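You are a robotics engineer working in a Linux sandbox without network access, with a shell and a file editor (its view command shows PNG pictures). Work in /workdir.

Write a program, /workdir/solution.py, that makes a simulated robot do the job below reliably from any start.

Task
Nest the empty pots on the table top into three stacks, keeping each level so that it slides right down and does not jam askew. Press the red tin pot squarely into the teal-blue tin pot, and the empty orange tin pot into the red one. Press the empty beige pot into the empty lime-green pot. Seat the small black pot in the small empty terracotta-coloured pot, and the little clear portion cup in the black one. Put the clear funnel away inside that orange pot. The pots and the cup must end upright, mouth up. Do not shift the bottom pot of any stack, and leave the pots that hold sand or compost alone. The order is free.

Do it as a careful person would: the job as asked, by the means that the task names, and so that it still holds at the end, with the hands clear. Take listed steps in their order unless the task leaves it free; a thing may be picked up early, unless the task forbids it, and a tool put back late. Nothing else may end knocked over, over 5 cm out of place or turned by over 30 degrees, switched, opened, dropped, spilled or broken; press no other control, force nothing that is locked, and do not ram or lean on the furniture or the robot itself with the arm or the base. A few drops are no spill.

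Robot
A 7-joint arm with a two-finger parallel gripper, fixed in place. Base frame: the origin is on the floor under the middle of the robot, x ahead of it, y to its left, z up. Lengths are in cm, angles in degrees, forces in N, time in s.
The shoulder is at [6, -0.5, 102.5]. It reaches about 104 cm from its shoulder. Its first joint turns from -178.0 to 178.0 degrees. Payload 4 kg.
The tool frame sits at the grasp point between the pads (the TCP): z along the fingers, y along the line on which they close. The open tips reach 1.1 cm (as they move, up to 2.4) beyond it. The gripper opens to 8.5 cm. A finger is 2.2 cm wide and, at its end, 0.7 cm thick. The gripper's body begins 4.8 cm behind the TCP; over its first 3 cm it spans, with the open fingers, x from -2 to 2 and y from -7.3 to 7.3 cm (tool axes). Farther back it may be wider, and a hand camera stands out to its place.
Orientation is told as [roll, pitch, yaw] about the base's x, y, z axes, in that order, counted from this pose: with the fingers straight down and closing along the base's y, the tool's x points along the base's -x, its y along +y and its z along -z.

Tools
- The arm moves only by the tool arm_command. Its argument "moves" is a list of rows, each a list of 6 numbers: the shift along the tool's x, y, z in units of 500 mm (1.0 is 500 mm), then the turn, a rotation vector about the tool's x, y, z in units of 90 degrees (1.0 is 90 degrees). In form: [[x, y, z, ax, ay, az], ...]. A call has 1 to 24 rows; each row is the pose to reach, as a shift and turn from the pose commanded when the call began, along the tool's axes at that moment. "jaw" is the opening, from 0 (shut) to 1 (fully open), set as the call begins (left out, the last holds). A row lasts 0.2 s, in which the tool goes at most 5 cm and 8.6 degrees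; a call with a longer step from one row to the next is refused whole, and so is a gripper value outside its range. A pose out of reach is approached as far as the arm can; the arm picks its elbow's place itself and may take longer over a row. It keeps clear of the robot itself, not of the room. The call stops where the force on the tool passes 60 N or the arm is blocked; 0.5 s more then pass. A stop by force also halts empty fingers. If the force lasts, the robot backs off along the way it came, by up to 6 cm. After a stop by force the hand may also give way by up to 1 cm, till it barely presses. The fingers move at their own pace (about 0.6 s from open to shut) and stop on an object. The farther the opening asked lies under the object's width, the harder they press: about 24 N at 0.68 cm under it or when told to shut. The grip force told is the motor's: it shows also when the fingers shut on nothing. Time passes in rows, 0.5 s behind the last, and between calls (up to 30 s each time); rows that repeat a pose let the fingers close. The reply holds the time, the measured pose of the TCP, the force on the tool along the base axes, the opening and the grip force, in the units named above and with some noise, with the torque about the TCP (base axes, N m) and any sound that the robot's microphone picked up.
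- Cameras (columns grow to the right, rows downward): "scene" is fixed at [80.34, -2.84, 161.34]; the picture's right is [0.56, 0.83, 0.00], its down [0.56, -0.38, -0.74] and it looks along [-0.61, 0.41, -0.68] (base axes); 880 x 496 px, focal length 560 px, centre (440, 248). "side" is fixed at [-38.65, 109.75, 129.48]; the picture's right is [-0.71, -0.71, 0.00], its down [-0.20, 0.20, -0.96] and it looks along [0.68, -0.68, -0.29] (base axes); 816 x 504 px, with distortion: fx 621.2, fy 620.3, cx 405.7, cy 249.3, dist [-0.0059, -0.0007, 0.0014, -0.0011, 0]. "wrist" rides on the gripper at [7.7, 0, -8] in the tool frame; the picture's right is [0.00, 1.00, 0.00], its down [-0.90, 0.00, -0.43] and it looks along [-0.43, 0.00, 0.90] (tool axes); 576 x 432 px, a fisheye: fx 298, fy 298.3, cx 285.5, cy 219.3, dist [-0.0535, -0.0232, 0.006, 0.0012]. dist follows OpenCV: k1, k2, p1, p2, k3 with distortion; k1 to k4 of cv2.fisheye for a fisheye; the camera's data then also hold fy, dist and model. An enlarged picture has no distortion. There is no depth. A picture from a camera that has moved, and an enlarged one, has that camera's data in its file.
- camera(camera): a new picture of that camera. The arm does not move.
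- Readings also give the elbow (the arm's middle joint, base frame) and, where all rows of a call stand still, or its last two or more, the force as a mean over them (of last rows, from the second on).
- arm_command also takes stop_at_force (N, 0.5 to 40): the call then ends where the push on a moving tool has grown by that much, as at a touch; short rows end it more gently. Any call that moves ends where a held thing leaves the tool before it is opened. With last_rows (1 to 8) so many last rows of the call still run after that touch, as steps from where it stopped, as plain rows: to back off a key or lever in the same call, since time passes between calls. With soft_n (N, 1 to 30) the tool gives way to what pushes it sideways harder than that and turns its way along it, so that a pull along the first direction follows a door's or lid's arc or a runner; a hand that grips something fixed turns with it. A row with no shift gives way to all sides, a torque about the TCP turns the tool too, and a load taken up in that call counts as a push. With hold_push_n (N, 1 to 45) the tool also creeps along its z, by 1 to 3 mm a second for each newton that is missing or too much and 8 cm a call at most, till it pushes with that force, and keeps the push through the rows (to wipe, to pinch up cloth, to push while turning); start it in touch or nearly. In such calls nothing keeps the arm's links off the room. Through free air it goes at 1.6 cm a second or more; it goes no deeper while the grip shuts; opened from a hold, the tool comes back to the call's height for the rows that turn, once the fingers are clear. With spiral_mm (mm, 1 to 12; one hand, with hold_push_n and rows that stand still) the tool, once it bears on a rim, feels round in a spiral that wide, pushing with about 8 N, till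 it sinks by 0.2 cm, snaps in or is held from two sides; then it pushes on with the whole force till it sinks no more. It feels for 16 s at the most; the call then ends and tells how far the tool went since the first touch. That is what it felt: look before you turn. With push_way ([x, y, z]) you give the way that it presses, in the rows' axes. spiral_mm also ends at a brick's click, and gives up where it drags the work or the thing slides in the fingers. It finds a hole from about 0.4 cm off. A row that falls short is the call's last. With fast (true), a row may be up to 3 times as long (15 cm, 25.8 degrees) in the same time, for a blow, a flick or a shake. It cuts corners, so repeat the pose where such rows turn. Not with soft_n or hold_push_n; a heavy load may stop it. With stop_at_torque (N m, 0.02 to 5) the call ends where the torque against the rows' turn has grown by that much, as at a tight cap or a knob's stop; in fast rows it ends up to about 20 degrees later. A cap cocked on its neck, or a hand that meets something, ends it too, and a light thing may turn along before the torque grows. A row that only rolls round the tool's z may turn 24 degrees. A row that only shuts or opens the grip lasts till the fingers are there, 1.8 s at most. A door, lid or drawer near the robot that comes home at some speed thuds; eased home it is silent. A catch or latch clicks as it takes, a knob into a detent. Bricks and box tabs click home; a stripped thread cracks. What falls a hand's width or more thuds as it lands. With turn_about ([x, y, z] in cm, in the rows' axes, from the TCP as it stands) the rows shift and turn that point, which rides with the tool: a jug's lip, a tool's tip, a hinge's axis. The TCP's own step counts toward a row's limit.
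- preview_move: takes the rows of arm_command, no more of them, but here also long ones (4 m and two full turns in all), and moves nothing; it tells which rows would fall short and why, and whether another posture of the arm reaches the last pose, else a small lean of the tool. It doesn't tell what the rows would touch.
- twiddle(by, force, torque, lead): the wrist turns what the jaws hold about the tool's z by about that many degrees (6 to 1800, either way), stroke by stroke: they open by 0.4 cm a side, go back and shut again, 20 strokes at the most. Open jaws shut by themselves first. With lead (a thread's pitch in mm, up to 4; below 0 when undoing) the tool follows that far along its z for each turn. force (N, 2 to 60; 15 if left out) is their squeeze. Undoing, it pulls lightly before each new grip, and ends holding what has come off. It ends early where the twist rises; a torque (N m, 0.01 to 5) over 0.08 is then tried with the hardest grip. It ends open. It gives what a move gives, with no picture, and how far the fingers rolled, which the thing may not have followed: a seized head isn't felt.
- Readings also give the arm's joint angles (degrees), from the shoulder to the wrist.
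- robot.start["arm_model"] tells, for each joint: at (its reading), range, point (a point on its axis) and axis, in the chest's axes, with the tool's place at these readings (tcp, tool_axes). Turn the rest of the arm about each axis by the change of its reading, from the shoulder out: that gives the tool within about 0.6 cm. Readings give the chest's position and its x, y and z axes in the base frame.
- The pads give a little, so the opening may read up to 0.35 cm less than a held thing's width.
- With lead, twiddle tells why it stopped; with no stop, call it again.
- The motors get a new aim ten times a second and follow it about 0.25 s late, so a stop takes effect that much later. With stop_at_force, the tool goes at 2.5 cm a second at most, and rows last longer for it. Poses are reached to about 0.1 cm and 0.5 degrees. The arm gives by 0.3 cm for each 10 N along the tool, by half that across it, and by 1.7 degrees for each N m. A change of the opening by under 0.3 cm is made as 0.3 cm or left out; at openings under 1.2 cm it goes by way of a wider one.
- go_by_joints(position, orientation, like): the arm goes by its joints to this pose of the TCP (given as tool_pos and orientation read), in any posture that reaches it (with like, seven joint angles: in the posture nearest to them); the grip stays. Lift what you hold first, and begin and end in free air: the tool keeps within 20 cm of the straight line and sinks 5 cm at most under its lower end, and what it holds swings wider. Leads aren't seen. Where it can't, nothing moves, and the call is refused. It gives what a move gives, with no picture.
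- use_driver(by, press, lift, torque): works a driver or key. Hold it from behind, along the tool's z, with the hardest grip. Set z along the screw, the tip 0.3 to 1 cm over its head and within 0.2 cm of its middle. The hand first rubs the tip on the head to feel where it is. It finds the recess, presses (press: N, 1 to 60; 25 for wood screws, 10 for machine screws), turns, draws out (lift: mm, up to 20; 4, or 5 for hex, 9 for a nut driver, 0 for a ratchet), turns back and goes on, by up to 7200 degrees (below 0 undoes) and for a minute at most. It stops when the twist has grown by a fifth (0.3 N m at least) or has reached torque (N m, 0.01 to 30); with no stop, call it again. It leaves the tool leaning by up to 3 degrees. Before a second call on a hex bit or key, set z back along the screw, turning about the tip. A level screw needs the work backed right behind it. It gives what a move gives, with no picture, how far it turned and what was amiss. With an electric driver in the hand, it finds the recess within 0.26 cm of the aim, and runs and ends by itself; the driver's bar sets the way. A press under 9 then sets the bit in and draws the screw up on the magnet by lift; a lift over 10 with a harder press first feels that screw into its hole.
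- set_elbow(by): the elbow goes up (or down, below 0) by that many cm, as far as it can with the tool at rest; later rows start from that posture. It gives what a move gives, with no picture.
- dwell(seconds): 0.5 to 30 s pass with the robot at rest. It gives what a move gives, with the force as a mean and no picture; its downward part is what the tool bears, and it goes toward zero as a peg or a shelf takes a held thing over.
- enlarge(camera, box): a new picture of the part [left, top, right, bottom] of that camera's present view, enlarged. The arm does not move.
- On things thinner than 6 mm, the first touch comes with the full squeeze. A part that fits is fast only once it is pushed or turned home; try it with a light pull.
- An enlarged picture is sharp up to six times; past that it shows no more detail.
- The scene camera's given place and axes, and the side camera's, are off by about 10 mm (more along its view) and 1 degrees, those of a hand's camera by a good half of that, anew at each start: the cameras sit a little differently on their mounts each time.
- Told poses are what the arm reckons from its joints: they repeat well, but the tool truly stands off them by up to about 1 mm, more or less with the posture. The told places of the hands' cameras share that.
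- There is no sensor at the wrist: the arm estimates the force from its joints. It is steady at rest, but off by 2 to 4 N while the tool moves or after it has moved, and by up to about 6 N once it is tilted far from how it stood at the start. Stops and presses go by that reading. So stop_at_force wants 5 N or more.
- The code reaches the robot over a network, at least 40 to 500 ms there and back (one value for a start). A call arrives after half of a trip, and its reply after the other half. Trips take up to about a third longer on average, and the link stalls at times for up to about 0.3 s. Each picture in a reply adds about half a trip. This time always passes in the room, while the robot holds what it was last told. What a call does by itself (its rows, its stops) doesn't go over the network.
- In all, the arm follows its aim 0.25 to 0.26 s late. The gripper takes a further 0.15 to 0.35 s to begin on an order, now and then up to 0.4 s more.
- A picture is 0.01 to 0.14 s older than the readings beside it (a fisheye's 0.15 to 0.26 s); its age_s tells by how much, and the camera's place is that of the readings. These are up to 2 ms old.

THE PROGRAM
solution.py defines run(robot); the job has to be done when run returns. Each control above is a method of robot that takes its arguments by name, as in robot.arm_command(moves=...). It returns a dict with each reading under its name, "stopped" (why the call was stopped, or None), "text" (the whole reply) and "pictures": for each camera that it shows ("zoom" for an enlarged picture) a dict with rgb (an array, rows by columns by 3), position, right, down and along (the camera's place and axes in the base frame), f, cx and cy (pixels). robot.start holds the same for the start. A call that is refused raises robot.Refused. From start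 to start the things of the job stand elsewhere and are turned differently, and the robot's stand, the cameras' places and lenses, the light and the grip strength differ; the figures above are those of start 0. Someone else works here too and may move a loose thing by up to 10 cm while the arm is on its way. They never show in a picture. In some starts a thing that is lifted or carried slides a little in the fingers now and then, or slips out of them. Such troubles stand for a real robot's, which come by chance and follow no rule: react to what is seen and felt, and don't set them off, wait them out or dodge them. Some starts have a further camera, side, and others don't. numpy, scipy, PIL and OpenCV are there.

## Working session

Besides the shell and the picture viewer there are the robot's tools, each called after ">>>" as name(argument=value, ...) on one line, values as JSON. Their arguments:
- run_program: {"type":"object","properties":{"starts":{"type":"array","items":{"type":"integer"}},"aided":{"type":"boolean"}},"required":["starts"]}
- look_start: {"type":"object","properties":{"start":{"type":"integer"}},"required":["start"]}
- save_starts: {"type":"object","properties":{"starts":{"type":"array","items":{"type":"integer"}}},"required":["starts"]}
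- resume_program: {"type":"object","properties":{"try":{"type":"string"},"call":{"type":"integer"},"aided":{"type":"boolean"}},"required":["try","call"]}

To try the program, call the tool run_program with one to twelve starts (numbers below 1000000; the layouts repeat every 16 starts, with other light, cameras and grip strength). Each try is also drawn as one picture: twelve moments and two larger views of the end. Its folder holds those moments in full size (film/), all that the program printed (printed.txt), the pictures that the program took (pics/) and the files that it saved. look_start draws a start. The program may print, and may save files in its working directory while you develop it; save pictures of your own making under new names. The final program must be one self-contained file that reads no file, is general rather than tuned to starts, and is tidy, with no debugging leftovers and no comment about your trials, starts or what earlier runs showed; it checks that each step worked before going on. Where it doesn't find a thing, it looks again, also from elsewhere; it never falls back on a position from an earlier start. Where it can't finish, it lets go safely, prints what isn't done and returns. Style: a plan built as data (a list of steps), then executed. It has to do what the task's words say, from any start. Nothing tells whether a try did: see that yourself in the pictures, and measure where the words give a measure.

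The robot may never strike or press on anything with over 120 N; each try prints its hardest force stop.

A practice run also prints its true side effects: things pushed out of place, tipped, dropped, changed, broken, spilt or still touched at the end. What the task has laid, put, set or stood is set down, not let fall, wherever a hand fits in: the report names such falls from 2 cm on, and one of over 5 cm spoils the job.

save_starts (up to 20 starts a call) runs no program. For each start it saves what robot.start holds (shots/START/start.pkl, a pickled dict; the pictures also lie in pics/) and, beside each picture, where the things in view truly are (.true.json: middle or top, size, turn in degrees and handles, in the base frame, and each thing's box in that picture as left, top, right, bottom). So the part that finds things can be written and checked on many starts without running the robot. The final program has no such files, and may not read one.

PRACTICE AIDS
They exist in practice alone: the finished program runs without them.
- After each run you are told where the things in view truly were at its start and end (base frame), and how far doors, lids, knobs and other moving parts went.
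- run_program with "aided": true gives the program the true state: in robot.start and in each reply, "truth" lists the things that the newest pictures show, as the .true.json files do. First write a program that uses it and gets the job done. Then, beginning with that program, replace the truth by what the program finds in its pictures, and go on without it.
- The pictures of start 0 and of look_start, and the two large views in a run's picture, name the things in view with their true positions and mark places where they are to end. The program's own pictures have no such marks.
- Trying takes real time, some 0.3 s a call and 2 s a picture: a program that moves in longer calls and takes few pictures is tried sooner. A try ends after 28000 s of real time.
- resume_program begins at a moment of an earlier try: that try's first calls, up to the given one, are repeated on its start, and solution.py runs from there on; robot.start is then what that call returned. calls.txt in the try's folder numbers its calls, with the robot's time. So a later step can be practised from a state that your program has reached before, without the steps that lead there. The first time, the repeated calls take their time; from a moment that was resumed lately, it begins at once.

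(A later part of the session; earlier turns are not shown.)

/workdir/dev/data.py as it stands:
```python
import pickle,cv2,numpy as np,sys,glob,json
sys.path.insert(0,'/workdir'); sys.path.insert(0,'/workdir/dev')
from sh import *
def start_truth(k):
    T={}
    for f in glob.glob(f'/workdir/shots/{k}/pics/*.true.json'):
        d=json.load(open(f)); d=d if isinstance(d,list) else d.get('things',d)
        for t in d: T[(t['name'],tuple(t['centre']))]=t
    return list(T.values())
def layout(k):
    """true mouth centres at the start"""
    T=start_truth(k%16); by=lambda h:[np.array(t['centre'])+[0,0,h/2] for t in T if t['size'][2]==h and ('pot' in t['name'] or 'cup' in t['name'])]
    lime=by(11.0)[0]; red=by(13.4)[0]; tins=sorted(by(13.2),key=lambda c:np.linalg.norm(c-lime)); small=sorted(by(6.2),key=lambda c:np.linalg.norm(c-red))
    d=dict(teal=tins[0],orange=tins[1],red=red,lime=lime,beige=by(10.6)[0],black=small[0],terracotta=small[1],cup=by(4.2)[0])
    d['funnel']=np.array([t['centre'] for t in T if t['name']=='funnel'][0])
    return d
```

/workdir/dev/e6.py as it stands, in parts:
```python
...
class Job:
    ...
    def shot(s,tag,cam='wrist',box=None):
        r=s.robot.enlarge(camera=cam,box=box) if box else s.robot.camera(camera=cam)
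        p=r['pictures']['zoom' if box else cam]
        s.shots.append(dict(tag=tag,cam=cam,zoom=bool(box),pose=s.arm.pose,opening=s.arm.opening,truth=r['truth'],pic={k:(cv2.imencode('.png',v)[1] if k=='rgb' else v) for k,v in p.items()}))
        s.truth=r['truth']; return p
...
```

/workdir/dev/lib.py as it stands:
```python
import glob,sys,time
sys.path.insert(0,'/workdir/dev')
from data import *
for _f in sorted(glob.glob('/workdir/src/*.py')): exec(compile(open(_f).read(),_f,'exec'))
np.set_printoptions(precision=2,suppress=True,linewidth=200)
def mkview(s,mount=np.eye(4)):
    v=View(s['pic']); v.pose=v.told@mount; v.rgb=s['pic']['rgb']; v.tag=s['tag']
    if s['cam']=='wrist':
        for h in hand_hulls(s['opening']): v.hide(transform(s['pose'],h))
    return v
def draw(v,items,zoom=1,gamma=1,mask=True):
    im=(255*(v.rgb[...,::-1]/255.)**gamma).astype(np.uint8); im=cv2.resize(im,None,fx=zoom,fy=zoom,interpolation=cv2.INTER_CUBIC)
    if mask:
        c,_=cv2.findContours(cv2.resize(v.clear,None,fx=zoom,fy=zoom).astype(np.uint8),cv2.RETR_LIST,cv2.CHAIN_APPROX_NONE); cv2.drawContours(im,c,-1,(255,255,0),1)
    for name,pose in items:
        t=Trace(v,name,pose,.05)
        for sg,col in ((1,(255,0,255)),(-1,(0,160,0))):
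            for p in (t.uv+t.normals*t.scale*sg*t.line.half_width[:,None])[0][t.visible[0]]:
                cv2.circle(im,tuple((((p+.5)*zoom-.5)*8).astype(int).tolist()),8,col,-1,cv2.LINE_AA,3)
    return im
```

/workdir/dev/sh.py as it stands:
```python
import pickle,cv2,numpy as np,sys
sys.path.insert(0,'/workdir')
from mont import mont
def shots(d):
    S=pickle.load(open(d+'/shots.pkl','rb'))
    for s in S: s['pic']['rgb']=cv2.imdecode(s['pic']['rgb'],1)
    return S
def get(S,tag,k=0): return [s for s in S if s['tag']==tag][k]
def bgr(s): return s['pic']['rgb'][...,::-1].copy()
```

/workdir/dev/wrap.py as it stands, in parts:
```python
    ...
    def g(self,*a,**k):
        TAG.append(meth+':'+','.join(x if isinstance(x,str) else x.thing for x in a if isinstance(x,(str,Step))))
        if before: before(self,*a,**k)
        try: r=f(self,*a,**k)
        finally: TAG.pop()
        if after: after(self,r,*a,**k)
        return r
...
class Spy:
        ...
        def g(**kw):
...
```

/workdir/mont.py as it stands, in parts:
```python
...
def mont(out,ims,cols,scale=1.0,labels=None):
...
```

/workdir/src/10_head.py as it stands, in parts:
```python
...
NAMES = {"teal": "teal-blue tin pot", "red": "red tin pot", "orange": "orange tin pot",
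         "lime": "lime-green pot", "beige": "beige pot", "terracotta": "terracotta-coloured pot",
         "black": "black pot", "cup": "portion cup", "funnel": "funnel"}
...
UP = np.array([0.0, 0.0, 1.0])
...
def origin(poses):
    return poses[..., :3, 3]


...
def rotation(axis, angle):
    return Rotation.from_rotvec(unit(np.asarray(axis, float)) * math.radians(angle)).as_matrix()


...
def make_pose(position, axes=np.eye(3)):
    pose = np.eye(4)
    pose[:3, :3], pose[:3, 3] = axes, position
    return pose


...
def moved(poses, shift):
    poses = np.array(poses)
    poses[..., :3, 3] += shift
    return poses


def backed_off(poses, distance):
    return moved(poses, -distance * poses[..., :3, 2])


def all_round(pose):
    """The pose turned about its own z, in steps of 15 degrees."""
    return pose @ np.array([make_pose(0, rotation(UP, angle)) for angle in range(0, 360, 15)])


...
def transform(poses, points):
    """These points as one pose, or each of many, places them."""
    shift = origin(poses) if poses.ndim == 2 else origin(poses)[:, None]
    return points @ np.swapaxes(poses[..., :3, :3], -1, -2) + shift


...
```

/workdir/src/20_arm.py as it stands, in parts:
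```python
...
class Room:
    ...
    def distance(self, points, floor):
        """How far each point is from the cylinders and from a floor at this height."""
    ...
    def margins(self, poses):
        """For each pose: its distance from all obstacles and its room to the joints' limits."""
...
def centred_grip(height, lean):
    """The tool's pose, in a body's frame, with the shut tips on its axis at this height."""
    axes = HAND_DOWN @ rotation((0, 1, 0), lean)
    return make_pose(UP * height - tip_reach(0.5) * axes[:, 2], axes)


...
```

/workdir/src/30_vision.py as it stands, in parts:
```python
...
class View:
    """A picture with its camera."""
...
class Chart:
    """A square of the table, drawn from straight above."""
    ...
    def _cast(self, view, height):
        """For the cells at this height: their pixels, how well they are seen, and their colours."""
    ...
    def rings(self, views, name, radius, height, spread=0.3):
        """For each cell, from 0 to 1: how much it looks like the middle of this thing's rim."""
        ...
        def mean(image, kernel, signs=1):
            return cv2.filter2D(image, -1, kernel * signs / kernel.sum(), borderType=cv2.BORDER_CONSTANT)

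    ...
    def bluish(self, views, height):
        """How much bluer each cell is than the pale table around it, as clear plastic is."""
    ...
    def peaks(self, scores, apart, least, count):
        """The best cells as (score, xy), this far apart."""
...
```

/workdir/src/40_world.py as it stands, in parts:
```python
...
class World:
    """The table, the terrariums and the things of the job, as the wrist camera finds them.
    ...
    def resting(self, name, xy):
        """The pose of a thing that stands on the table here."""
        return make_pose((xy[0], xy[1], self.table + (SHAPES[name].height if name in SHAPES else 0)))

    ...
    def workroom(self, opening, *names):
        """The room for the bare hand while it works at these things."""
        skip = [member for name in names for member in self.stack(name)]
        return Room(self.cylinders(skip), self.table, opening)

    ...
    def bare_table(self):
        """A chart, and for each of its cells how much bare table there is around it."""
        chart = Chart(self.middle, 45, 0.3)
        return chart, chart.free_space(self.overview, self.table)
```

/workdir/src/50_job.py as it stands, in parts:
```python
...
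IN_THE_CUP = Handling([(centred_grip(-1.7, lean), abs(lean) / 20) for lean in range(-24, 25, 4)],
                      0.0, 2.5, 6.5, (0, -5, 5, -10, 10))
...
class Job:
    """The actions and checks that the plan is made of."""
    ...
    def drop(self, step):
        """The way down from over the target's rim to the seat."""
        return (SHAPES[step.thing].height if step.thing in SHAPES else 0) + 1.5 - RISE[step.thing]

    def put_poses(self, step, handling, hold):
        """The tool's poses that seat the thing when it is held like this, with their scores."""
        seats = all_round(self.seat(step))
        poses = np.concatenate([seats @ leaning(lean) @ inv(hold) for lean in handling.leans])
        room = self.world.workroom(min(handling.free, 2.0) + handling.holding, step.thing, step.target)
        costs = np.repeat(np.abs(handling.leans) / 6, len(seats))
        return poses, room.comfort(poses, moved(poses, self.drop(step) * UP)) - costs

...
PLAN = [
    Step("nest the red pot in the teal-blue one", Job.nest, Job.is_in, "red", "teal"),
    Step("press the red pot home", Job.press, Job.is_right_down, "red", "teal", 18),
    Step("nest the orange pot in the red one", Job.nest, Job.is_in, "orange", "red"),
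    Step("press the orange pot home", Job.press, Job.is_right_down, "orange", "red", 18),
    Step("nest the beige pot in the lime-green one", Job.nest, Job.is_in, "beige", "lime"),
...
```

```bash
cd /workdir && cut -c1-170 runs/010_start0/log.txt | grep -n "STEP seat the" ; cut -c1-170 runs/010_start0/log.txt | tail -62 | head -56; cat > /tmp/a.py <<'E'
import sys; sys.path.insert(0,'/workdir/dev')
from lib import *
S=shots('/workdir/runs/010_start0')
mont('/workdir/v/a.png',[bgr(S[i]) for i in (30,31,32,37,38,43,44,55,56)],3,1.1,[str(i) for i in (30,31,32,37,38,43,44,55,56)])
E
python3 /tmp/a.py
```

```text
205: 831.5 #94    == STEP seat the black pot
216: 864.2 #98    == STEP seat the cup in the black pot
 904.0 #104   within cup False [0.06, 0.07] rise -4.27 off 8.56 err [0.01, 0.0, 0.16] tilt 0.0/0
 906.2 #104       locate cup
 915.1 #106        track cup 2 True [0.39] [7.82, 68.61, 89.36] err [0.02, 0.01, 0.16] tilt 0.0/0
 915.1 #106    RECOVER <run_path>.StepFailed: the hand has no room to take it
 923.5 #107   within cup False [0.07, 0.07] rise -4.27 off 8.54 err [0.02, 0.01, 0.16] tilt 0.0/0
 925.5 #107       locate cup
 935.3 #109        track cup 2 True [0.43] [7.82, 68.6, 89.36] err [0.02, -0.0, 0.16] tilt 0.0/0
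 935.3 #109    RECOVER <run_path>.StepFailed: the hand has no room to take it
 943.9 #110   within cup False [0.07, 0.07] rise -4.27 off 8.56 err [0.02, -0.0, 0.16] tilt 0.0/0
 946.0 #110       locate cup
 955.0 #112        track cup 2 True [0.41] [7.84, 68.6, 89.36] err [0.04, 0.0, 0.16] tilt 0.0/0
 955.0 #112    RECOVER <run_path>.StepFailed: the hand has no room to take it
 959.2 #112  ==> False cpu 56
 959.2 #112   == STEP put the funnel away in the orange pot
 959.2 #112    sweep
1008.0 #120    locate funnel
1008.0 #120    spots funnel [[18.43, 46.14], [47.83, 77.34], [22.33, 59.34], [15.13, 63.54]]
1021.8 #122     track funnel 2 True [0.2, 0.25, 0.21, 0.19] [35.45, 75.97, 88.05] err [16.59, 10.98, 0.14] tilt 109.0/71
1026.0 #122    RECOVER <run_path>.StepFailed: the hand has no room to take it
1034.1 #123   within funnel False [0.05, 0.05] rise -19.42 off 35.44 err [14.55, 14.17, 2.56] tilt 0.0/71
1034.1 #123    locate funnel
1045.3 #125     track funnel 2 False [0.01, 0.15, 0.14, 0.13] [35.45, 75.97, 85.16] err [14.55, 14.17, 2.56] tilt 0.0/71
1053.4 #126     track funnel 3 False [0.0, 0.15, 0.15, 0.12] [35.45, 75.97, 85.16] err [14.55, 14.17, 2.56] tilt 0.0/71
1053.4 #126    spots funnel [[18.43, 46.14], [47.83, 77.34], [22.33, 59.34], [15.13, 63.54]]
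1070.6 #128     track funnel 2 True [0.29, 0.3, 0.27, 0.24] [24.48, 60.28, 88.05] err [0.15, 0.08, 0.14] tilt 109.0/71
1073.8 #128       pose to take it score 3.63 of 3 at [23.8, 60.6, 88.64] tilt 24.0
1086.0 #129       track funnel 1 True [0.41] [24.41, 60.18, 88.05] err [0.12, 0.06, 0.14] tilt 109.0/71
1094.8 #129     grasp z 88.62 F [-1.1, 0.9, 1.0] w 5.56 14.1 
1097.3 #129    take z 95.64 F [1.1, -0.2, -0.4] w 5.56 14.6 err [0.17, -0.03, 0.07] tilt 108.9/71
1097.3 #129    pose to stand it up score 17.41 of 63 at [49.37, 43.83, 87.6] tilt 52.0
1113.8 #129    lower z 87.55 F [2.0, 0.1, -1.5] w 5.56 14.2 err [0.08, -0.11, -0.11] tilt 33.1/147
1118.4 #129     locate funnel
1127.2 #131      track funnel 2 True [0.31] [49.39, 43.87, 85.16] err [0.09, -0.03, 0.16] tilt 0.0/180
1129.9 #131      pose to take it score 11.46 of 22 at [49.39, 43.87, 93.79] tilt 0.0
1132.6 #132      track funnel 1 True [0.21, 0.27, 0.21, 0.19] [51.99, 47.43, 88.05] err [-0.98, 2.62, -2.26] tilt 109.0/180
1132.6 #132    RECOVER <run_path>.StepFailed: the hand has no room to take it
1142.5 #133   within funnel False [0.05, 0.05] rise -19.42 off 25.74 err [2.69, 3.53, 0.16] tilt 0.0/180
1142.5 #133    locate funnel
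1155.3 #135     track funnel 2 True [0.03, 0.28, 0.14, 0.11] [49.4, 44.03, 85.16] err [0.1, 0.13, 0.16] tilt 0.0/180
1158.1 #135      pose to take it score 11.46 of 22 at [49.4, 44.03, 93.79] tilt 0.0
1160.7 #136      track funnel 1 False [0.21, 0.22, 0.2, 0.17] [49.4, 44.03, 85.16] err [0.1, 0.13, 0.16] tilt 0.0/180
1160.7 #136       locate funnel
1172.1 #138        track funnel 2 True [0.29, 0.29, 0.18, 0.18] [49.4, 43.87, 85.16] err [0.1, -0.03, 0.16] tilt 0.0/180
1172.1 #138      pose to take it score 11.46 of 22 at [49.4, 43.87, 93.79] tilt 0.0
1176.4 #139      track funnel 1 True [0.17, 0.26, 0.19, 0.17] [51.76, 48.25, 88.05] err [-1.2, 3.42, -2.26] tilt 109.0/180
1176.4 #139    RECOVER <run_path>.StepFailed: the hand has no room to take it
1185.2 #140   within funnel False [0.05, 0.05] rise -19.42 off 25.72 err [2.46, 4.35, 0.16] tilt 0.0/180
1185.2 #140    locate funnel
1197.0 #142     track funnel 2 False [0.01, 0.16, 0.16, 0.13] [51.76, 48.25, 85.16] err [2.46, 4.35, 0.16] tilt 0.0/180
1202.0 #143     track funnel 3 False [0.01, 0.15, 0.13, 0.11] [51.76, 48.25, 85.16] err [2.46, 4.35, 0.16] tilt 0.0/180
1202.0 #143    spots funnel [[18.43, 46.14], [47.83, 77.34], [22.33, 59.34], [15.13, 63.54]]
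1213.9 #145     track funnel 2 True [0.08, 0.25, 0.2, 0.19] [35.76, 75.94, 88.05] err [-11.51, 28.85, -2.26] tilt 109.0/180
1217.6 #145    RECOVER <run_path>.StepFailed: the hand has no room to take it
1224.5 #146   within funnel False [0.08, 0.09] rise -19.42 off 35.49 err [-13.54, 32.04, 0.16] tilt 0.0/180
1224.5 #146    locate funnel
1237.9 #148     track funnel 2 False [0.02, 0.18, 0.17, 0.17] [35.76, 75.94, 85.16] err [-13.54, 32.04, 0.16] tilt 0.0/180
```

View /workdir/v/a.png

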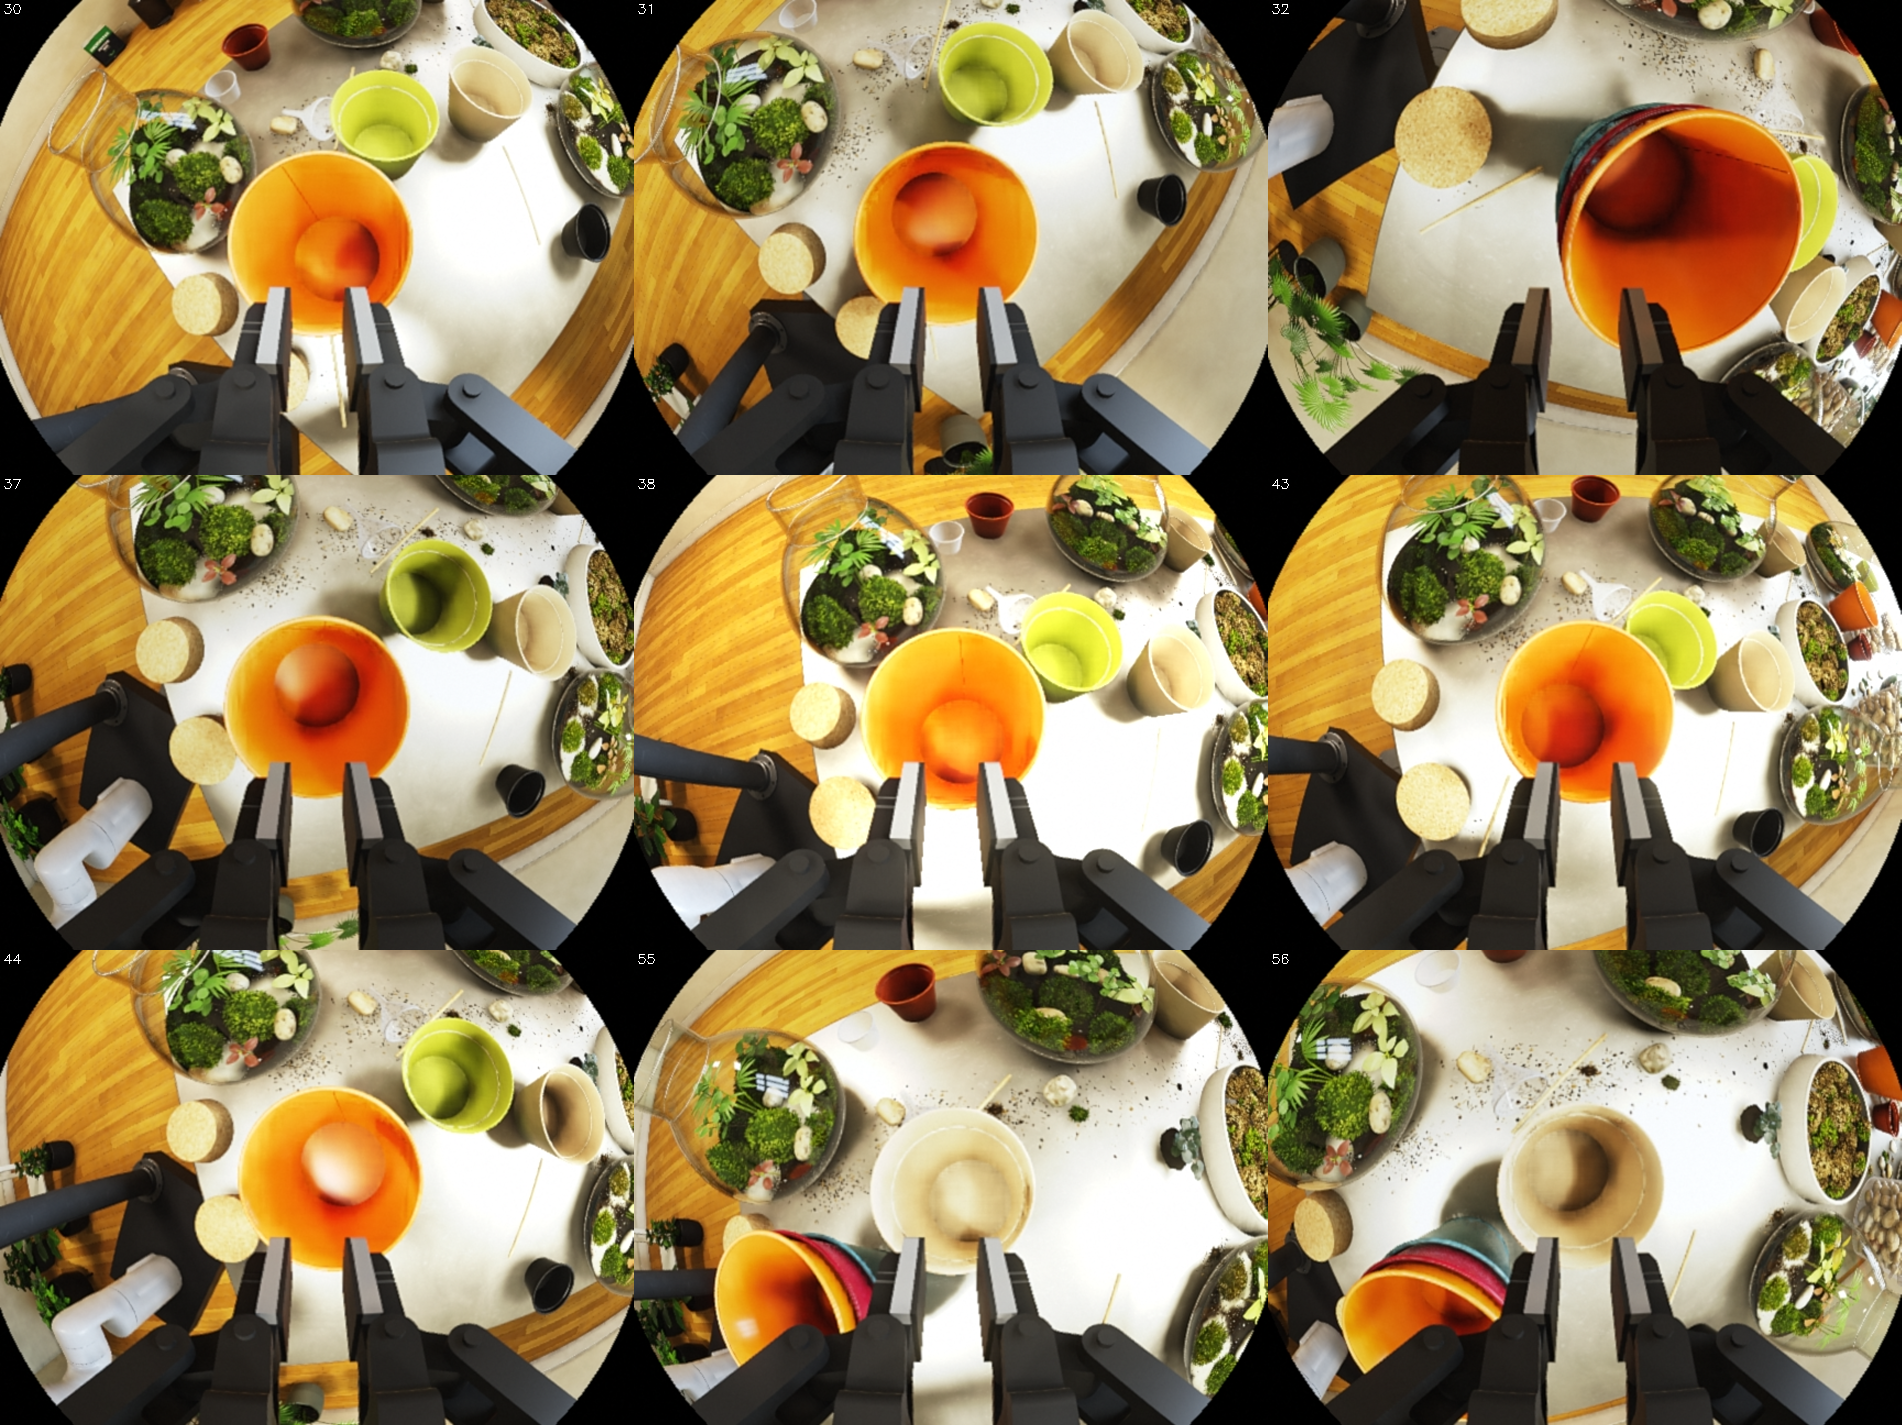

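```bash
cd /workdir && cat >> dev/lib.py <<'E'
class FakeArm:
    def __init__(s,shot): s.pose=shot['pose']; s.opening=shot['opening']
def mkworld(shot):
    w=World.__new__(World); w.arm=FakeArm(shot); w.mount=shot['mount']; w.table=shot['table']; w.poses={k:v.copy() for k,v in shot['poses'].items()}; w.jars=shot['jars']; w.within={}; w.lost=set(); w.held,w.hold=shot['held']; w.overview=[]
    w.camera=inv(shot['pose'])@View(shot['pic']).told; w.middle=np.mean([origin(w.poses[n])[:2] for n in ('teal','lime')],0) if 'lime' in w.poses else None
    return w
def mkjob(shot):
    j=Job.__new__(Job); j.world=mkworld(shot); j.arm=j.world.arm; return j
E
cat > /tmp/a.py <<'E'
import sys; sys.path.insert(0,'/workdir/dev')
from lib import *
S=shots('/workdir/runs/010_start0'); j=mkjob(S[110]); w=j.world; w.within={'black':'terracotta'}; w.poses['cup']=w.resting('cup',(7.8,68.6))
step=[s for s in PLAN if s.thing=='cup'][0]; h=IN_THE_CUP
room=w.workroom(2.5,'cup'); places=all_round(w.poses['cup'])
for lean,(grip,c) in zip(range(-24,25,4),h.grips):
    P=places@grip; g,r=(m.reshape(3,-1) for m in room.margins([P,backed_off(P,6.5),moved(P,7*UP)]))
    ok=r.min(0)>0; i=np.argmax(np.where(ok,g.min(0),-9))
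    poses,sc=j.put_poses(step,h,inv(grip)); r2=w.workroom(2.5,'cup','black'); g2,rr=(m.reshape(2,-1) for m in r2.margins([poses,moved(poses,j.drop(step)*UP)]))
    k=np.argmax(np.minimum(g2.min(0),rr.min(0)))
    print(lean,'pick',i*15,g[:,i],r[:,i],'put',sc.max(),g2[:,k],rr[:,k])
E
python3 /tmp/a.py
```

```text
-24 pick 165 [-1.41  1.1   1.08] [4.42 2.86 2.49] put 4.88697031352655 [2.68 5.67] [6.96 4.69]
-20 pick 165 [-1.55  1.04  1.08] [4.1 2.5 2.1] put 5.042328758535333 [2.7  5.74] [5.19 2.86]
-16 pick 165 [-1.65  1.05  1.07] [3.74 2.08 1.68] put 4.201658641488341 [2.68 5.72] [5.52 3.21]
-12 pick 30 [-1.28  0.39  1.47] [5.35 3.95 3.18] put 3.5912428857810617 [3.1  6.26] [2.83 2.29]
-8 pick 30 [-0.75  1.01  1.75] [4.23 2.65 2.05] put 3.0395423119348477 [3.7  6.32] [2.19 0.74]
-4 pick 30 [-0.2   1.62  2.02] [3.08 1.31 0.92] put -inf [1.95 4.48] [-0.7  -1.13]
0 pick 0 [-1.42  1.16  1.24] [ 1.92 -0.05 -0.22] put -inf [-0.01  4.56] [-2.64 -3.3 ]
4 pick 300 [0.42 1.96 2.4 ] [3.84 2.19 1.65] put -inf [4.68 4.83] [ 1.42 -1.01]
8 pick 300 [-0.15  1.27  2.09] [5.78 4.46 3.55] put 3.475147659050151 [4.9  6.97] [3.74 1.3 ]
12 pick 300 [-0.74  0.61  1.78] [7.71 6.73 5.47] put 4.098228709460161 [4.28 7.07] [6.06 3.62]
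16 pick 300 [-1.31 -0.11  1.44] [9.64 9.   7.39] put 4.898717474235544 [4.01 6.38] [7.46 5.08]
20 pick 345 [-1.55  1.04  1.08] [4.1 2.5 2.1] put 5.657038391804004 [4.11 6.41] [7.05 7.23]
24 pick 345 [-1.41  1.1   1.08] [4.42 2.86 2.49] put 5.732050807568877 [4.17 6.44] [7.46 6.83]
```

```bash
cd /workdir && cat > /tmp/a.py <<'E'
import sys; sys.path.insert(0,'/workdir/dev')
from lib import *
S=shots('/workdir/runs/010_start0'); j=mkjob(S[110]); w=j.world; w.within={'black':'terracotta'}; w.poses['cup']=w.resting('cup',(7.8,68.6))
for jar in ((4.63,52.64),(4.3,52.5)):
  w.jars[0]=np.array(jar)
  room=w.workroom(2.5,'cup')
  for lean in (4,8,12,16):
    for roll in (0,-5,5):
        P=np.array([w.poses['cup']@make_pose(0,rotation(UP,a))@make_pose(-1.7*UP,rotation((1,0,0),roll))@centred_grip(0,lean) for a in range(0,360,5)])
        g,r=(m.reshape(2,-1) for m in room.margins([P,moved(P,7*UP)])); i=np.argmax(np.where(r.min(0)>0,g.min(0),-9))
        c=transform(P[i],room.spheres[:,:3]); d=room.distance(c,85)-room.spheres[:,3]; k=np.argsort(d)[:3]
        print(lean,roll,i*5,g[:,i],[(room.spheres[q].round(1).tolist(),c[q].round(1).tolist(),round(d[q],2)) for q in k[:2]])
E
python3 /tmp/a.py; python3 - <<'E'
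import sys; sys.path.insert(0,'/workdir/dev')
from data import *
for k in range(16):
    L=layout(k); J=[t for t in start_truth(k) if t['name']=='terrarium']
    print(k,[(round(float(np.hypot(*(np.array(t['centre'])-L['cup'])[:2])),1),t['size']) for t in J][:2],round(float(np.hypot(*(L['terracotta']-L['cup'])[:2])),1))
E
```

```text
4 0 300 [0.42 2.4 ] [([-4.1, 0.0, -10.4, 2.6], [10.3, 64.3, 100.2], np.float64(0.42)), ([0.0, -5.9, -6.9, 1.3], [3.0, 65.1, 97.0], np.float64(0.45))]
4 -5 295 [0.77 2.53] [([0.0, 4.8, -4.8, 1.3], [13.0, 70.4, 94.4], np.float64(0.77)), ([0.0, 3.8, -2.7, 1.3], [11.8, 70.1, 92.4], np.float64(0.84))]
4 5 30 [0.12 2.28] [([8.2, 0.0, -10.2, 2.1], [2.1, 64.0, 100.8], np.float64(0.12)), ([0.0, -4.8, -4.8, 1.3], [11.0, 64.1, 94.4], np.float64(0.52))]
8 0 300 [-0.15  2.09] [([0.0, -5.9, -6.9, 1.3], [3.3, 64.5, 96.9], np.float64(-0.15)), ([-4.1, 0.0, -10.4, 2.6], [10.7, 63.5, 99.8], np.float64(-0.13))]
8 -5 295 [0.28 2.57] [([-4.1, 0.0, -10.4, 2.6], [11.2, 63.7, 99.7], np.float64(0.28)), ([0.0, -5.9, -6.9, 1.3], [3.8, 65.3, 97.4], np.float64(0.58))]
8 5 25 [0.5  2.24] [([0.0, -4.8, -4.8, 1.3], [11.0, 64.1, 94.4], np.float64(0.5)), ([0.0, -5.9, -6.9, 1.3], [11.8, 63.1, 96.4], np.float64(0.55))]
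12 0 300 [-0.74  1.79] [([0.0, -5.9, -6.9, 1.3], [3.7, 64.0, 96.8], np.float64(-0.74)), ([-4.1, 0.0, -10.4, 2.6], [11.1, 62.8, 99.4], np.float64(-0.61))]
12 -5 295 [-0.26  2.29] [([-4.1, 0.0, -10.4, 2.6], [11.5, 63.0, 99.3], np.float64(-0.26)), ([0.0, -5.9, -6.9, 1.3], [4.0, 64.7, 97.3], np.float64(-0.03))]
12 5 15 [-0.    1.86] [([0.0, -5.9, -6.9, 1.3], [11.4, 62.7, 96.3], np.float64(-0.0)), ([0.0, -4.8, -4.8, 1.3], [10.7, 63.7, 94.3], np.float64(0.02))]
16 0 355 [-0.94  1.41] [([0.0, -5.9, -6.9, 1.3], [9.9, 62.5, 96.7], np.float64(-0.94)), ([0.0, 3.8, -2.7, 1.3], [9.5, 72.3, 92.6], np.float64(-0.82))]
16 -5 295 [-0.69  1.97] [([-4.1, 0.0, -10.4, 2.6], [11.8, 62.2, 98.8], np.float64(-0.69)), ([0.0, -5.9, -6.9, 1.3], [4.3, 64.1, 97.1], np.float64(-0.63))]
16 5 10 [-0.22  1.77] [([0.0, 3.8, -2.7, 1.3], [8.6, 72.2, 92.9], np.float64(-0.22)), ([0.0, -5.9, -6.9, 1.3], [11.5, 62.5, 96.1], np.float64(-0.1))]
4 0 300 [0.55 2.55] [([0.0, -5.9, -6.9, 1.3], [3.0, 65.1, 97.0], np.float64(0.55)), ([0.0, -4.8, -4.8, 1.3], [3.9, 65.7, 94.9], np.float64(0.64))]
4 -5 290 [0.78 2.61] [([-4.1, 0.0, -10.4, 2.6], [10.5, 64.3, 100.1], np.float64(0.78)), ([0.0, 3.8, -2.7, 1.3], [11.9, 69.7, 92.4], np.float64(1.2))]
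4 5 25 [0.32 2.24] [([0.0, -5.9, -6.9, 1.3], [11.2, 62.8, 96.5], np.float64(0.32)), ([0.0, -4.8, -4.8, 1.3], [10.6, 63.9, 94.4], np.float64(0.38))]
8 0 300 [-0.04  2.24] [([0.0, -5.9, -6.9, 1.3], [3.3, 64.5, 96.9], np.float64(-0.04)), ([-4.1, 0.0, -10.4, 2.6], [10.7, 63.5, 99.8], np.float64(0.15))]
8 -5 295 [0.57 2.57] [([-4.1, 0.0, -10.4, 2.6], [11.2, 63.7, 99.7], np.float64(0.57)), ([0.0, -5.9, -6.9, 1.3], [3.8, 65.3, 97.4], np.float64(0.7))]
8 5 25 [0.79 2.51] [([0.0, -5.9, -6.9, 1.3], [11.8, 63.1, 96.4], np.float64(0.79)), ([0.0, -4.8, -4.8, 1.3], [11.0, 64.1, 94.4], np.float64(0.79))]
12 0 300 [-0.62  1.94] [([0.0, -5.9, -6.9, 1.3], [3.7, 64.0, 96.8], np.float64(-0.62)), ([-4.1, 0.0, -10.4, 2.6], [11.1, 62.8, 99.4], np.float64(-0.31))]
12 -5 295 [0.04 2.44] [([-4.1, 0.0, -10.4, 2.6], [11.5, 63.0, 99.3], np.float64(0.04)), ([0.0, -5.9, -6.9, 1.3], [4.0, 64.7, 97.3], np.float64(0.1))]
12 5 15 [0.22 2.13] [([0.0, 3.8, -2.7, 1.3], [8.0, 72.1, 93.0], np.float64(0.22)), ([0.0, -5.9, -6.9, 1.3], [11.4, 62.7, 96.3], np.float64(0.27))]
16 0 355 [-0.82  1.65] [([0.0, 3.8, -2.7, 1.3], [9.5, 72.3, 92.6], np.float64(-0.82)), ([0.0, -5.9, -6.9, 1.3], [9.9, 62.5, 96.7], np.float64(-0.66))]
16 -5 295 [-0.49  2.12] [([0.0, -5.9, -6.9, 1.3], [4.3, 64.1, 97.1], np.float64(-0.49)), ([-4.1, 0.0, -10.4, 2.6], [11.8, 62.2, 98.8], np.float64(-0.38))]
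16 5 10 [-0.22  2.03] [([0.0, 3.8, -2.7, 1.3], [8.6, 72.2, 92.9], np.float64(-0.22)), ([0.0, -5.9, -6.9, 1.3], [11.5, 62.5, 96.1], np.float64(0.1))]
0 [] 8.5
1 [] 9.0
2 [] 9.7
3 [(16.5, [22.4, 22.4, 27.0])] 9.0
4 [(16.6, [22.4, 22.4, 27.0])] 8.9
5 [(16.6, [22.4, 22.4, 27.0])] 9.0
6 [(16.5, [22.4, 22.4, 27.0])] 9.0
7 [(16.5, [22.4, 22.4, 27.0])] 9.0
8 [(16.6, [22.4, 22.4, 27.0])] 9.5
9 [(16.5, [22.4, 22.4, 27.0])] 8.6
10 [] 9.2
11 [] 9.0
12 [(16.6, [22.4, 22.4, 27.0])] 9.0
13 [(16.5, [22.4, 22.4, 27.0])] 8.8
14 [(16.5, [22.4, 22.4, 27.0])] 9.0
15 [] 9.1
```

```bash
cd /workdir && cat > /tmp/a.py <<'E'
import sys; sys.path.insert(0,'/workdir/dev')
from lib import *
S=shots('/workdir/runs/010_start0'); V=[mkview(s,S[20]['mount']) for s in S[2:10]]
ch=Chart((4.3,52.5),16,.2)
for h in (2,3,4,5,6,7,8,9):
    print(h,[(r,round(float(p[0]),2),(p[1]-(4.3,52.5)).round(1).tolist()) for r in (10.2,10.6,11,11.3) for p in ch.peaks(ch.rings(V,'terrarium',r,85.15+h,.3),9,0,1)])
w=mkworld(S[121]); V=[mkview(s,S[20]['mount']) for s in S[113:121]]; w.overview=V
ch,sp=w.bare_table(); b=ch.bluish(V,87)
ims=[cv2.applyColorMap(np.clip(x,0,255).astype(np.uint8),cv2.COLORMAP_JET)[::-1] for x in (sp*20,b*150+60)]
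ims.append(cv2.cvtColor(np.median([ch._cast(v,85.1)[2] for v in V],0).astype(np.float32),cv2.COLOR_Lab2BGR)[::-1].__mul__(255).astype(np.uint8))
mont('/workdir/v/a.png',[i.copy() for i in ims],3,2)
ims=[draw(mkview(S[i],S[i]['mount']),[('funnel',S[i+1]['poses']['funnel'])],1,mask=False) for i in (122,128,131,132,136,139)]
mont('/workdir/v/b.png',ims,3,1.1)
E
python3 /tmp/a.py
```

```text
2 [(10.2, 0.19, [0.4, 0.8]), (10.6, 0.22, [-0.4, 0.4]), (11, 0.25, [-0.6, 0.2]), (11.3, 0.26, [-0.8, -0.0])]
3 [(10.2, 0.21, [0.6, -0.0]), (10.6, 0.25, [-0.2, 0.2]), (11, 0.3, [-0.4, -0.0]), (11.3, 0.29, [-0.6, -0.0])]
4 [(10.2, 0.23, [0.6, -0.2]), (10.6, 0.29, [-0.0, 0.2]), (11, 0.33, [-0.2, 0.2]), (11.3, 0.31, [-0.4, -0.0])]
5 [(10.2, 0.24, [0.8, 0.6]), (10.6, 0.32, [0.2, 0.2]), (11, 0.34, [0.2, -0.0]), (11.3, 0.32, [-0.2, -0.0])]
6 [(10.2, 0.27, [0.6, 0.6]), (10.6, 0.33, [0.6, 0.2]), (11, 0.34, [0.2, -0.0]), (11.3, 0.32, [-0.0, -0.0])]
7 [(10.2, 0.3, [0.8, 0.6]), (10.6, 0.34, [0.6, 0.2]), (11, 0.35, [0.2, -0.0]), (11.3, 0.33, [-0.0, -0.0])]
8 [(10.2, 0.31, [1.0, 0.4]), (10.6, 0.33, [0.4, 0.2]), (11, 0.36, [0.2, -0.0]), (11.3, 0.33, [-0.0, -0.2])]
9 [(10.2, 0.3, [0.6, 0.6]), (10.6, 0.34, [0.4, -0.0]), (11, 0.34, [0.2, -0.0]), (11.3, 0.29, [-0.0, -0.2])]
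```

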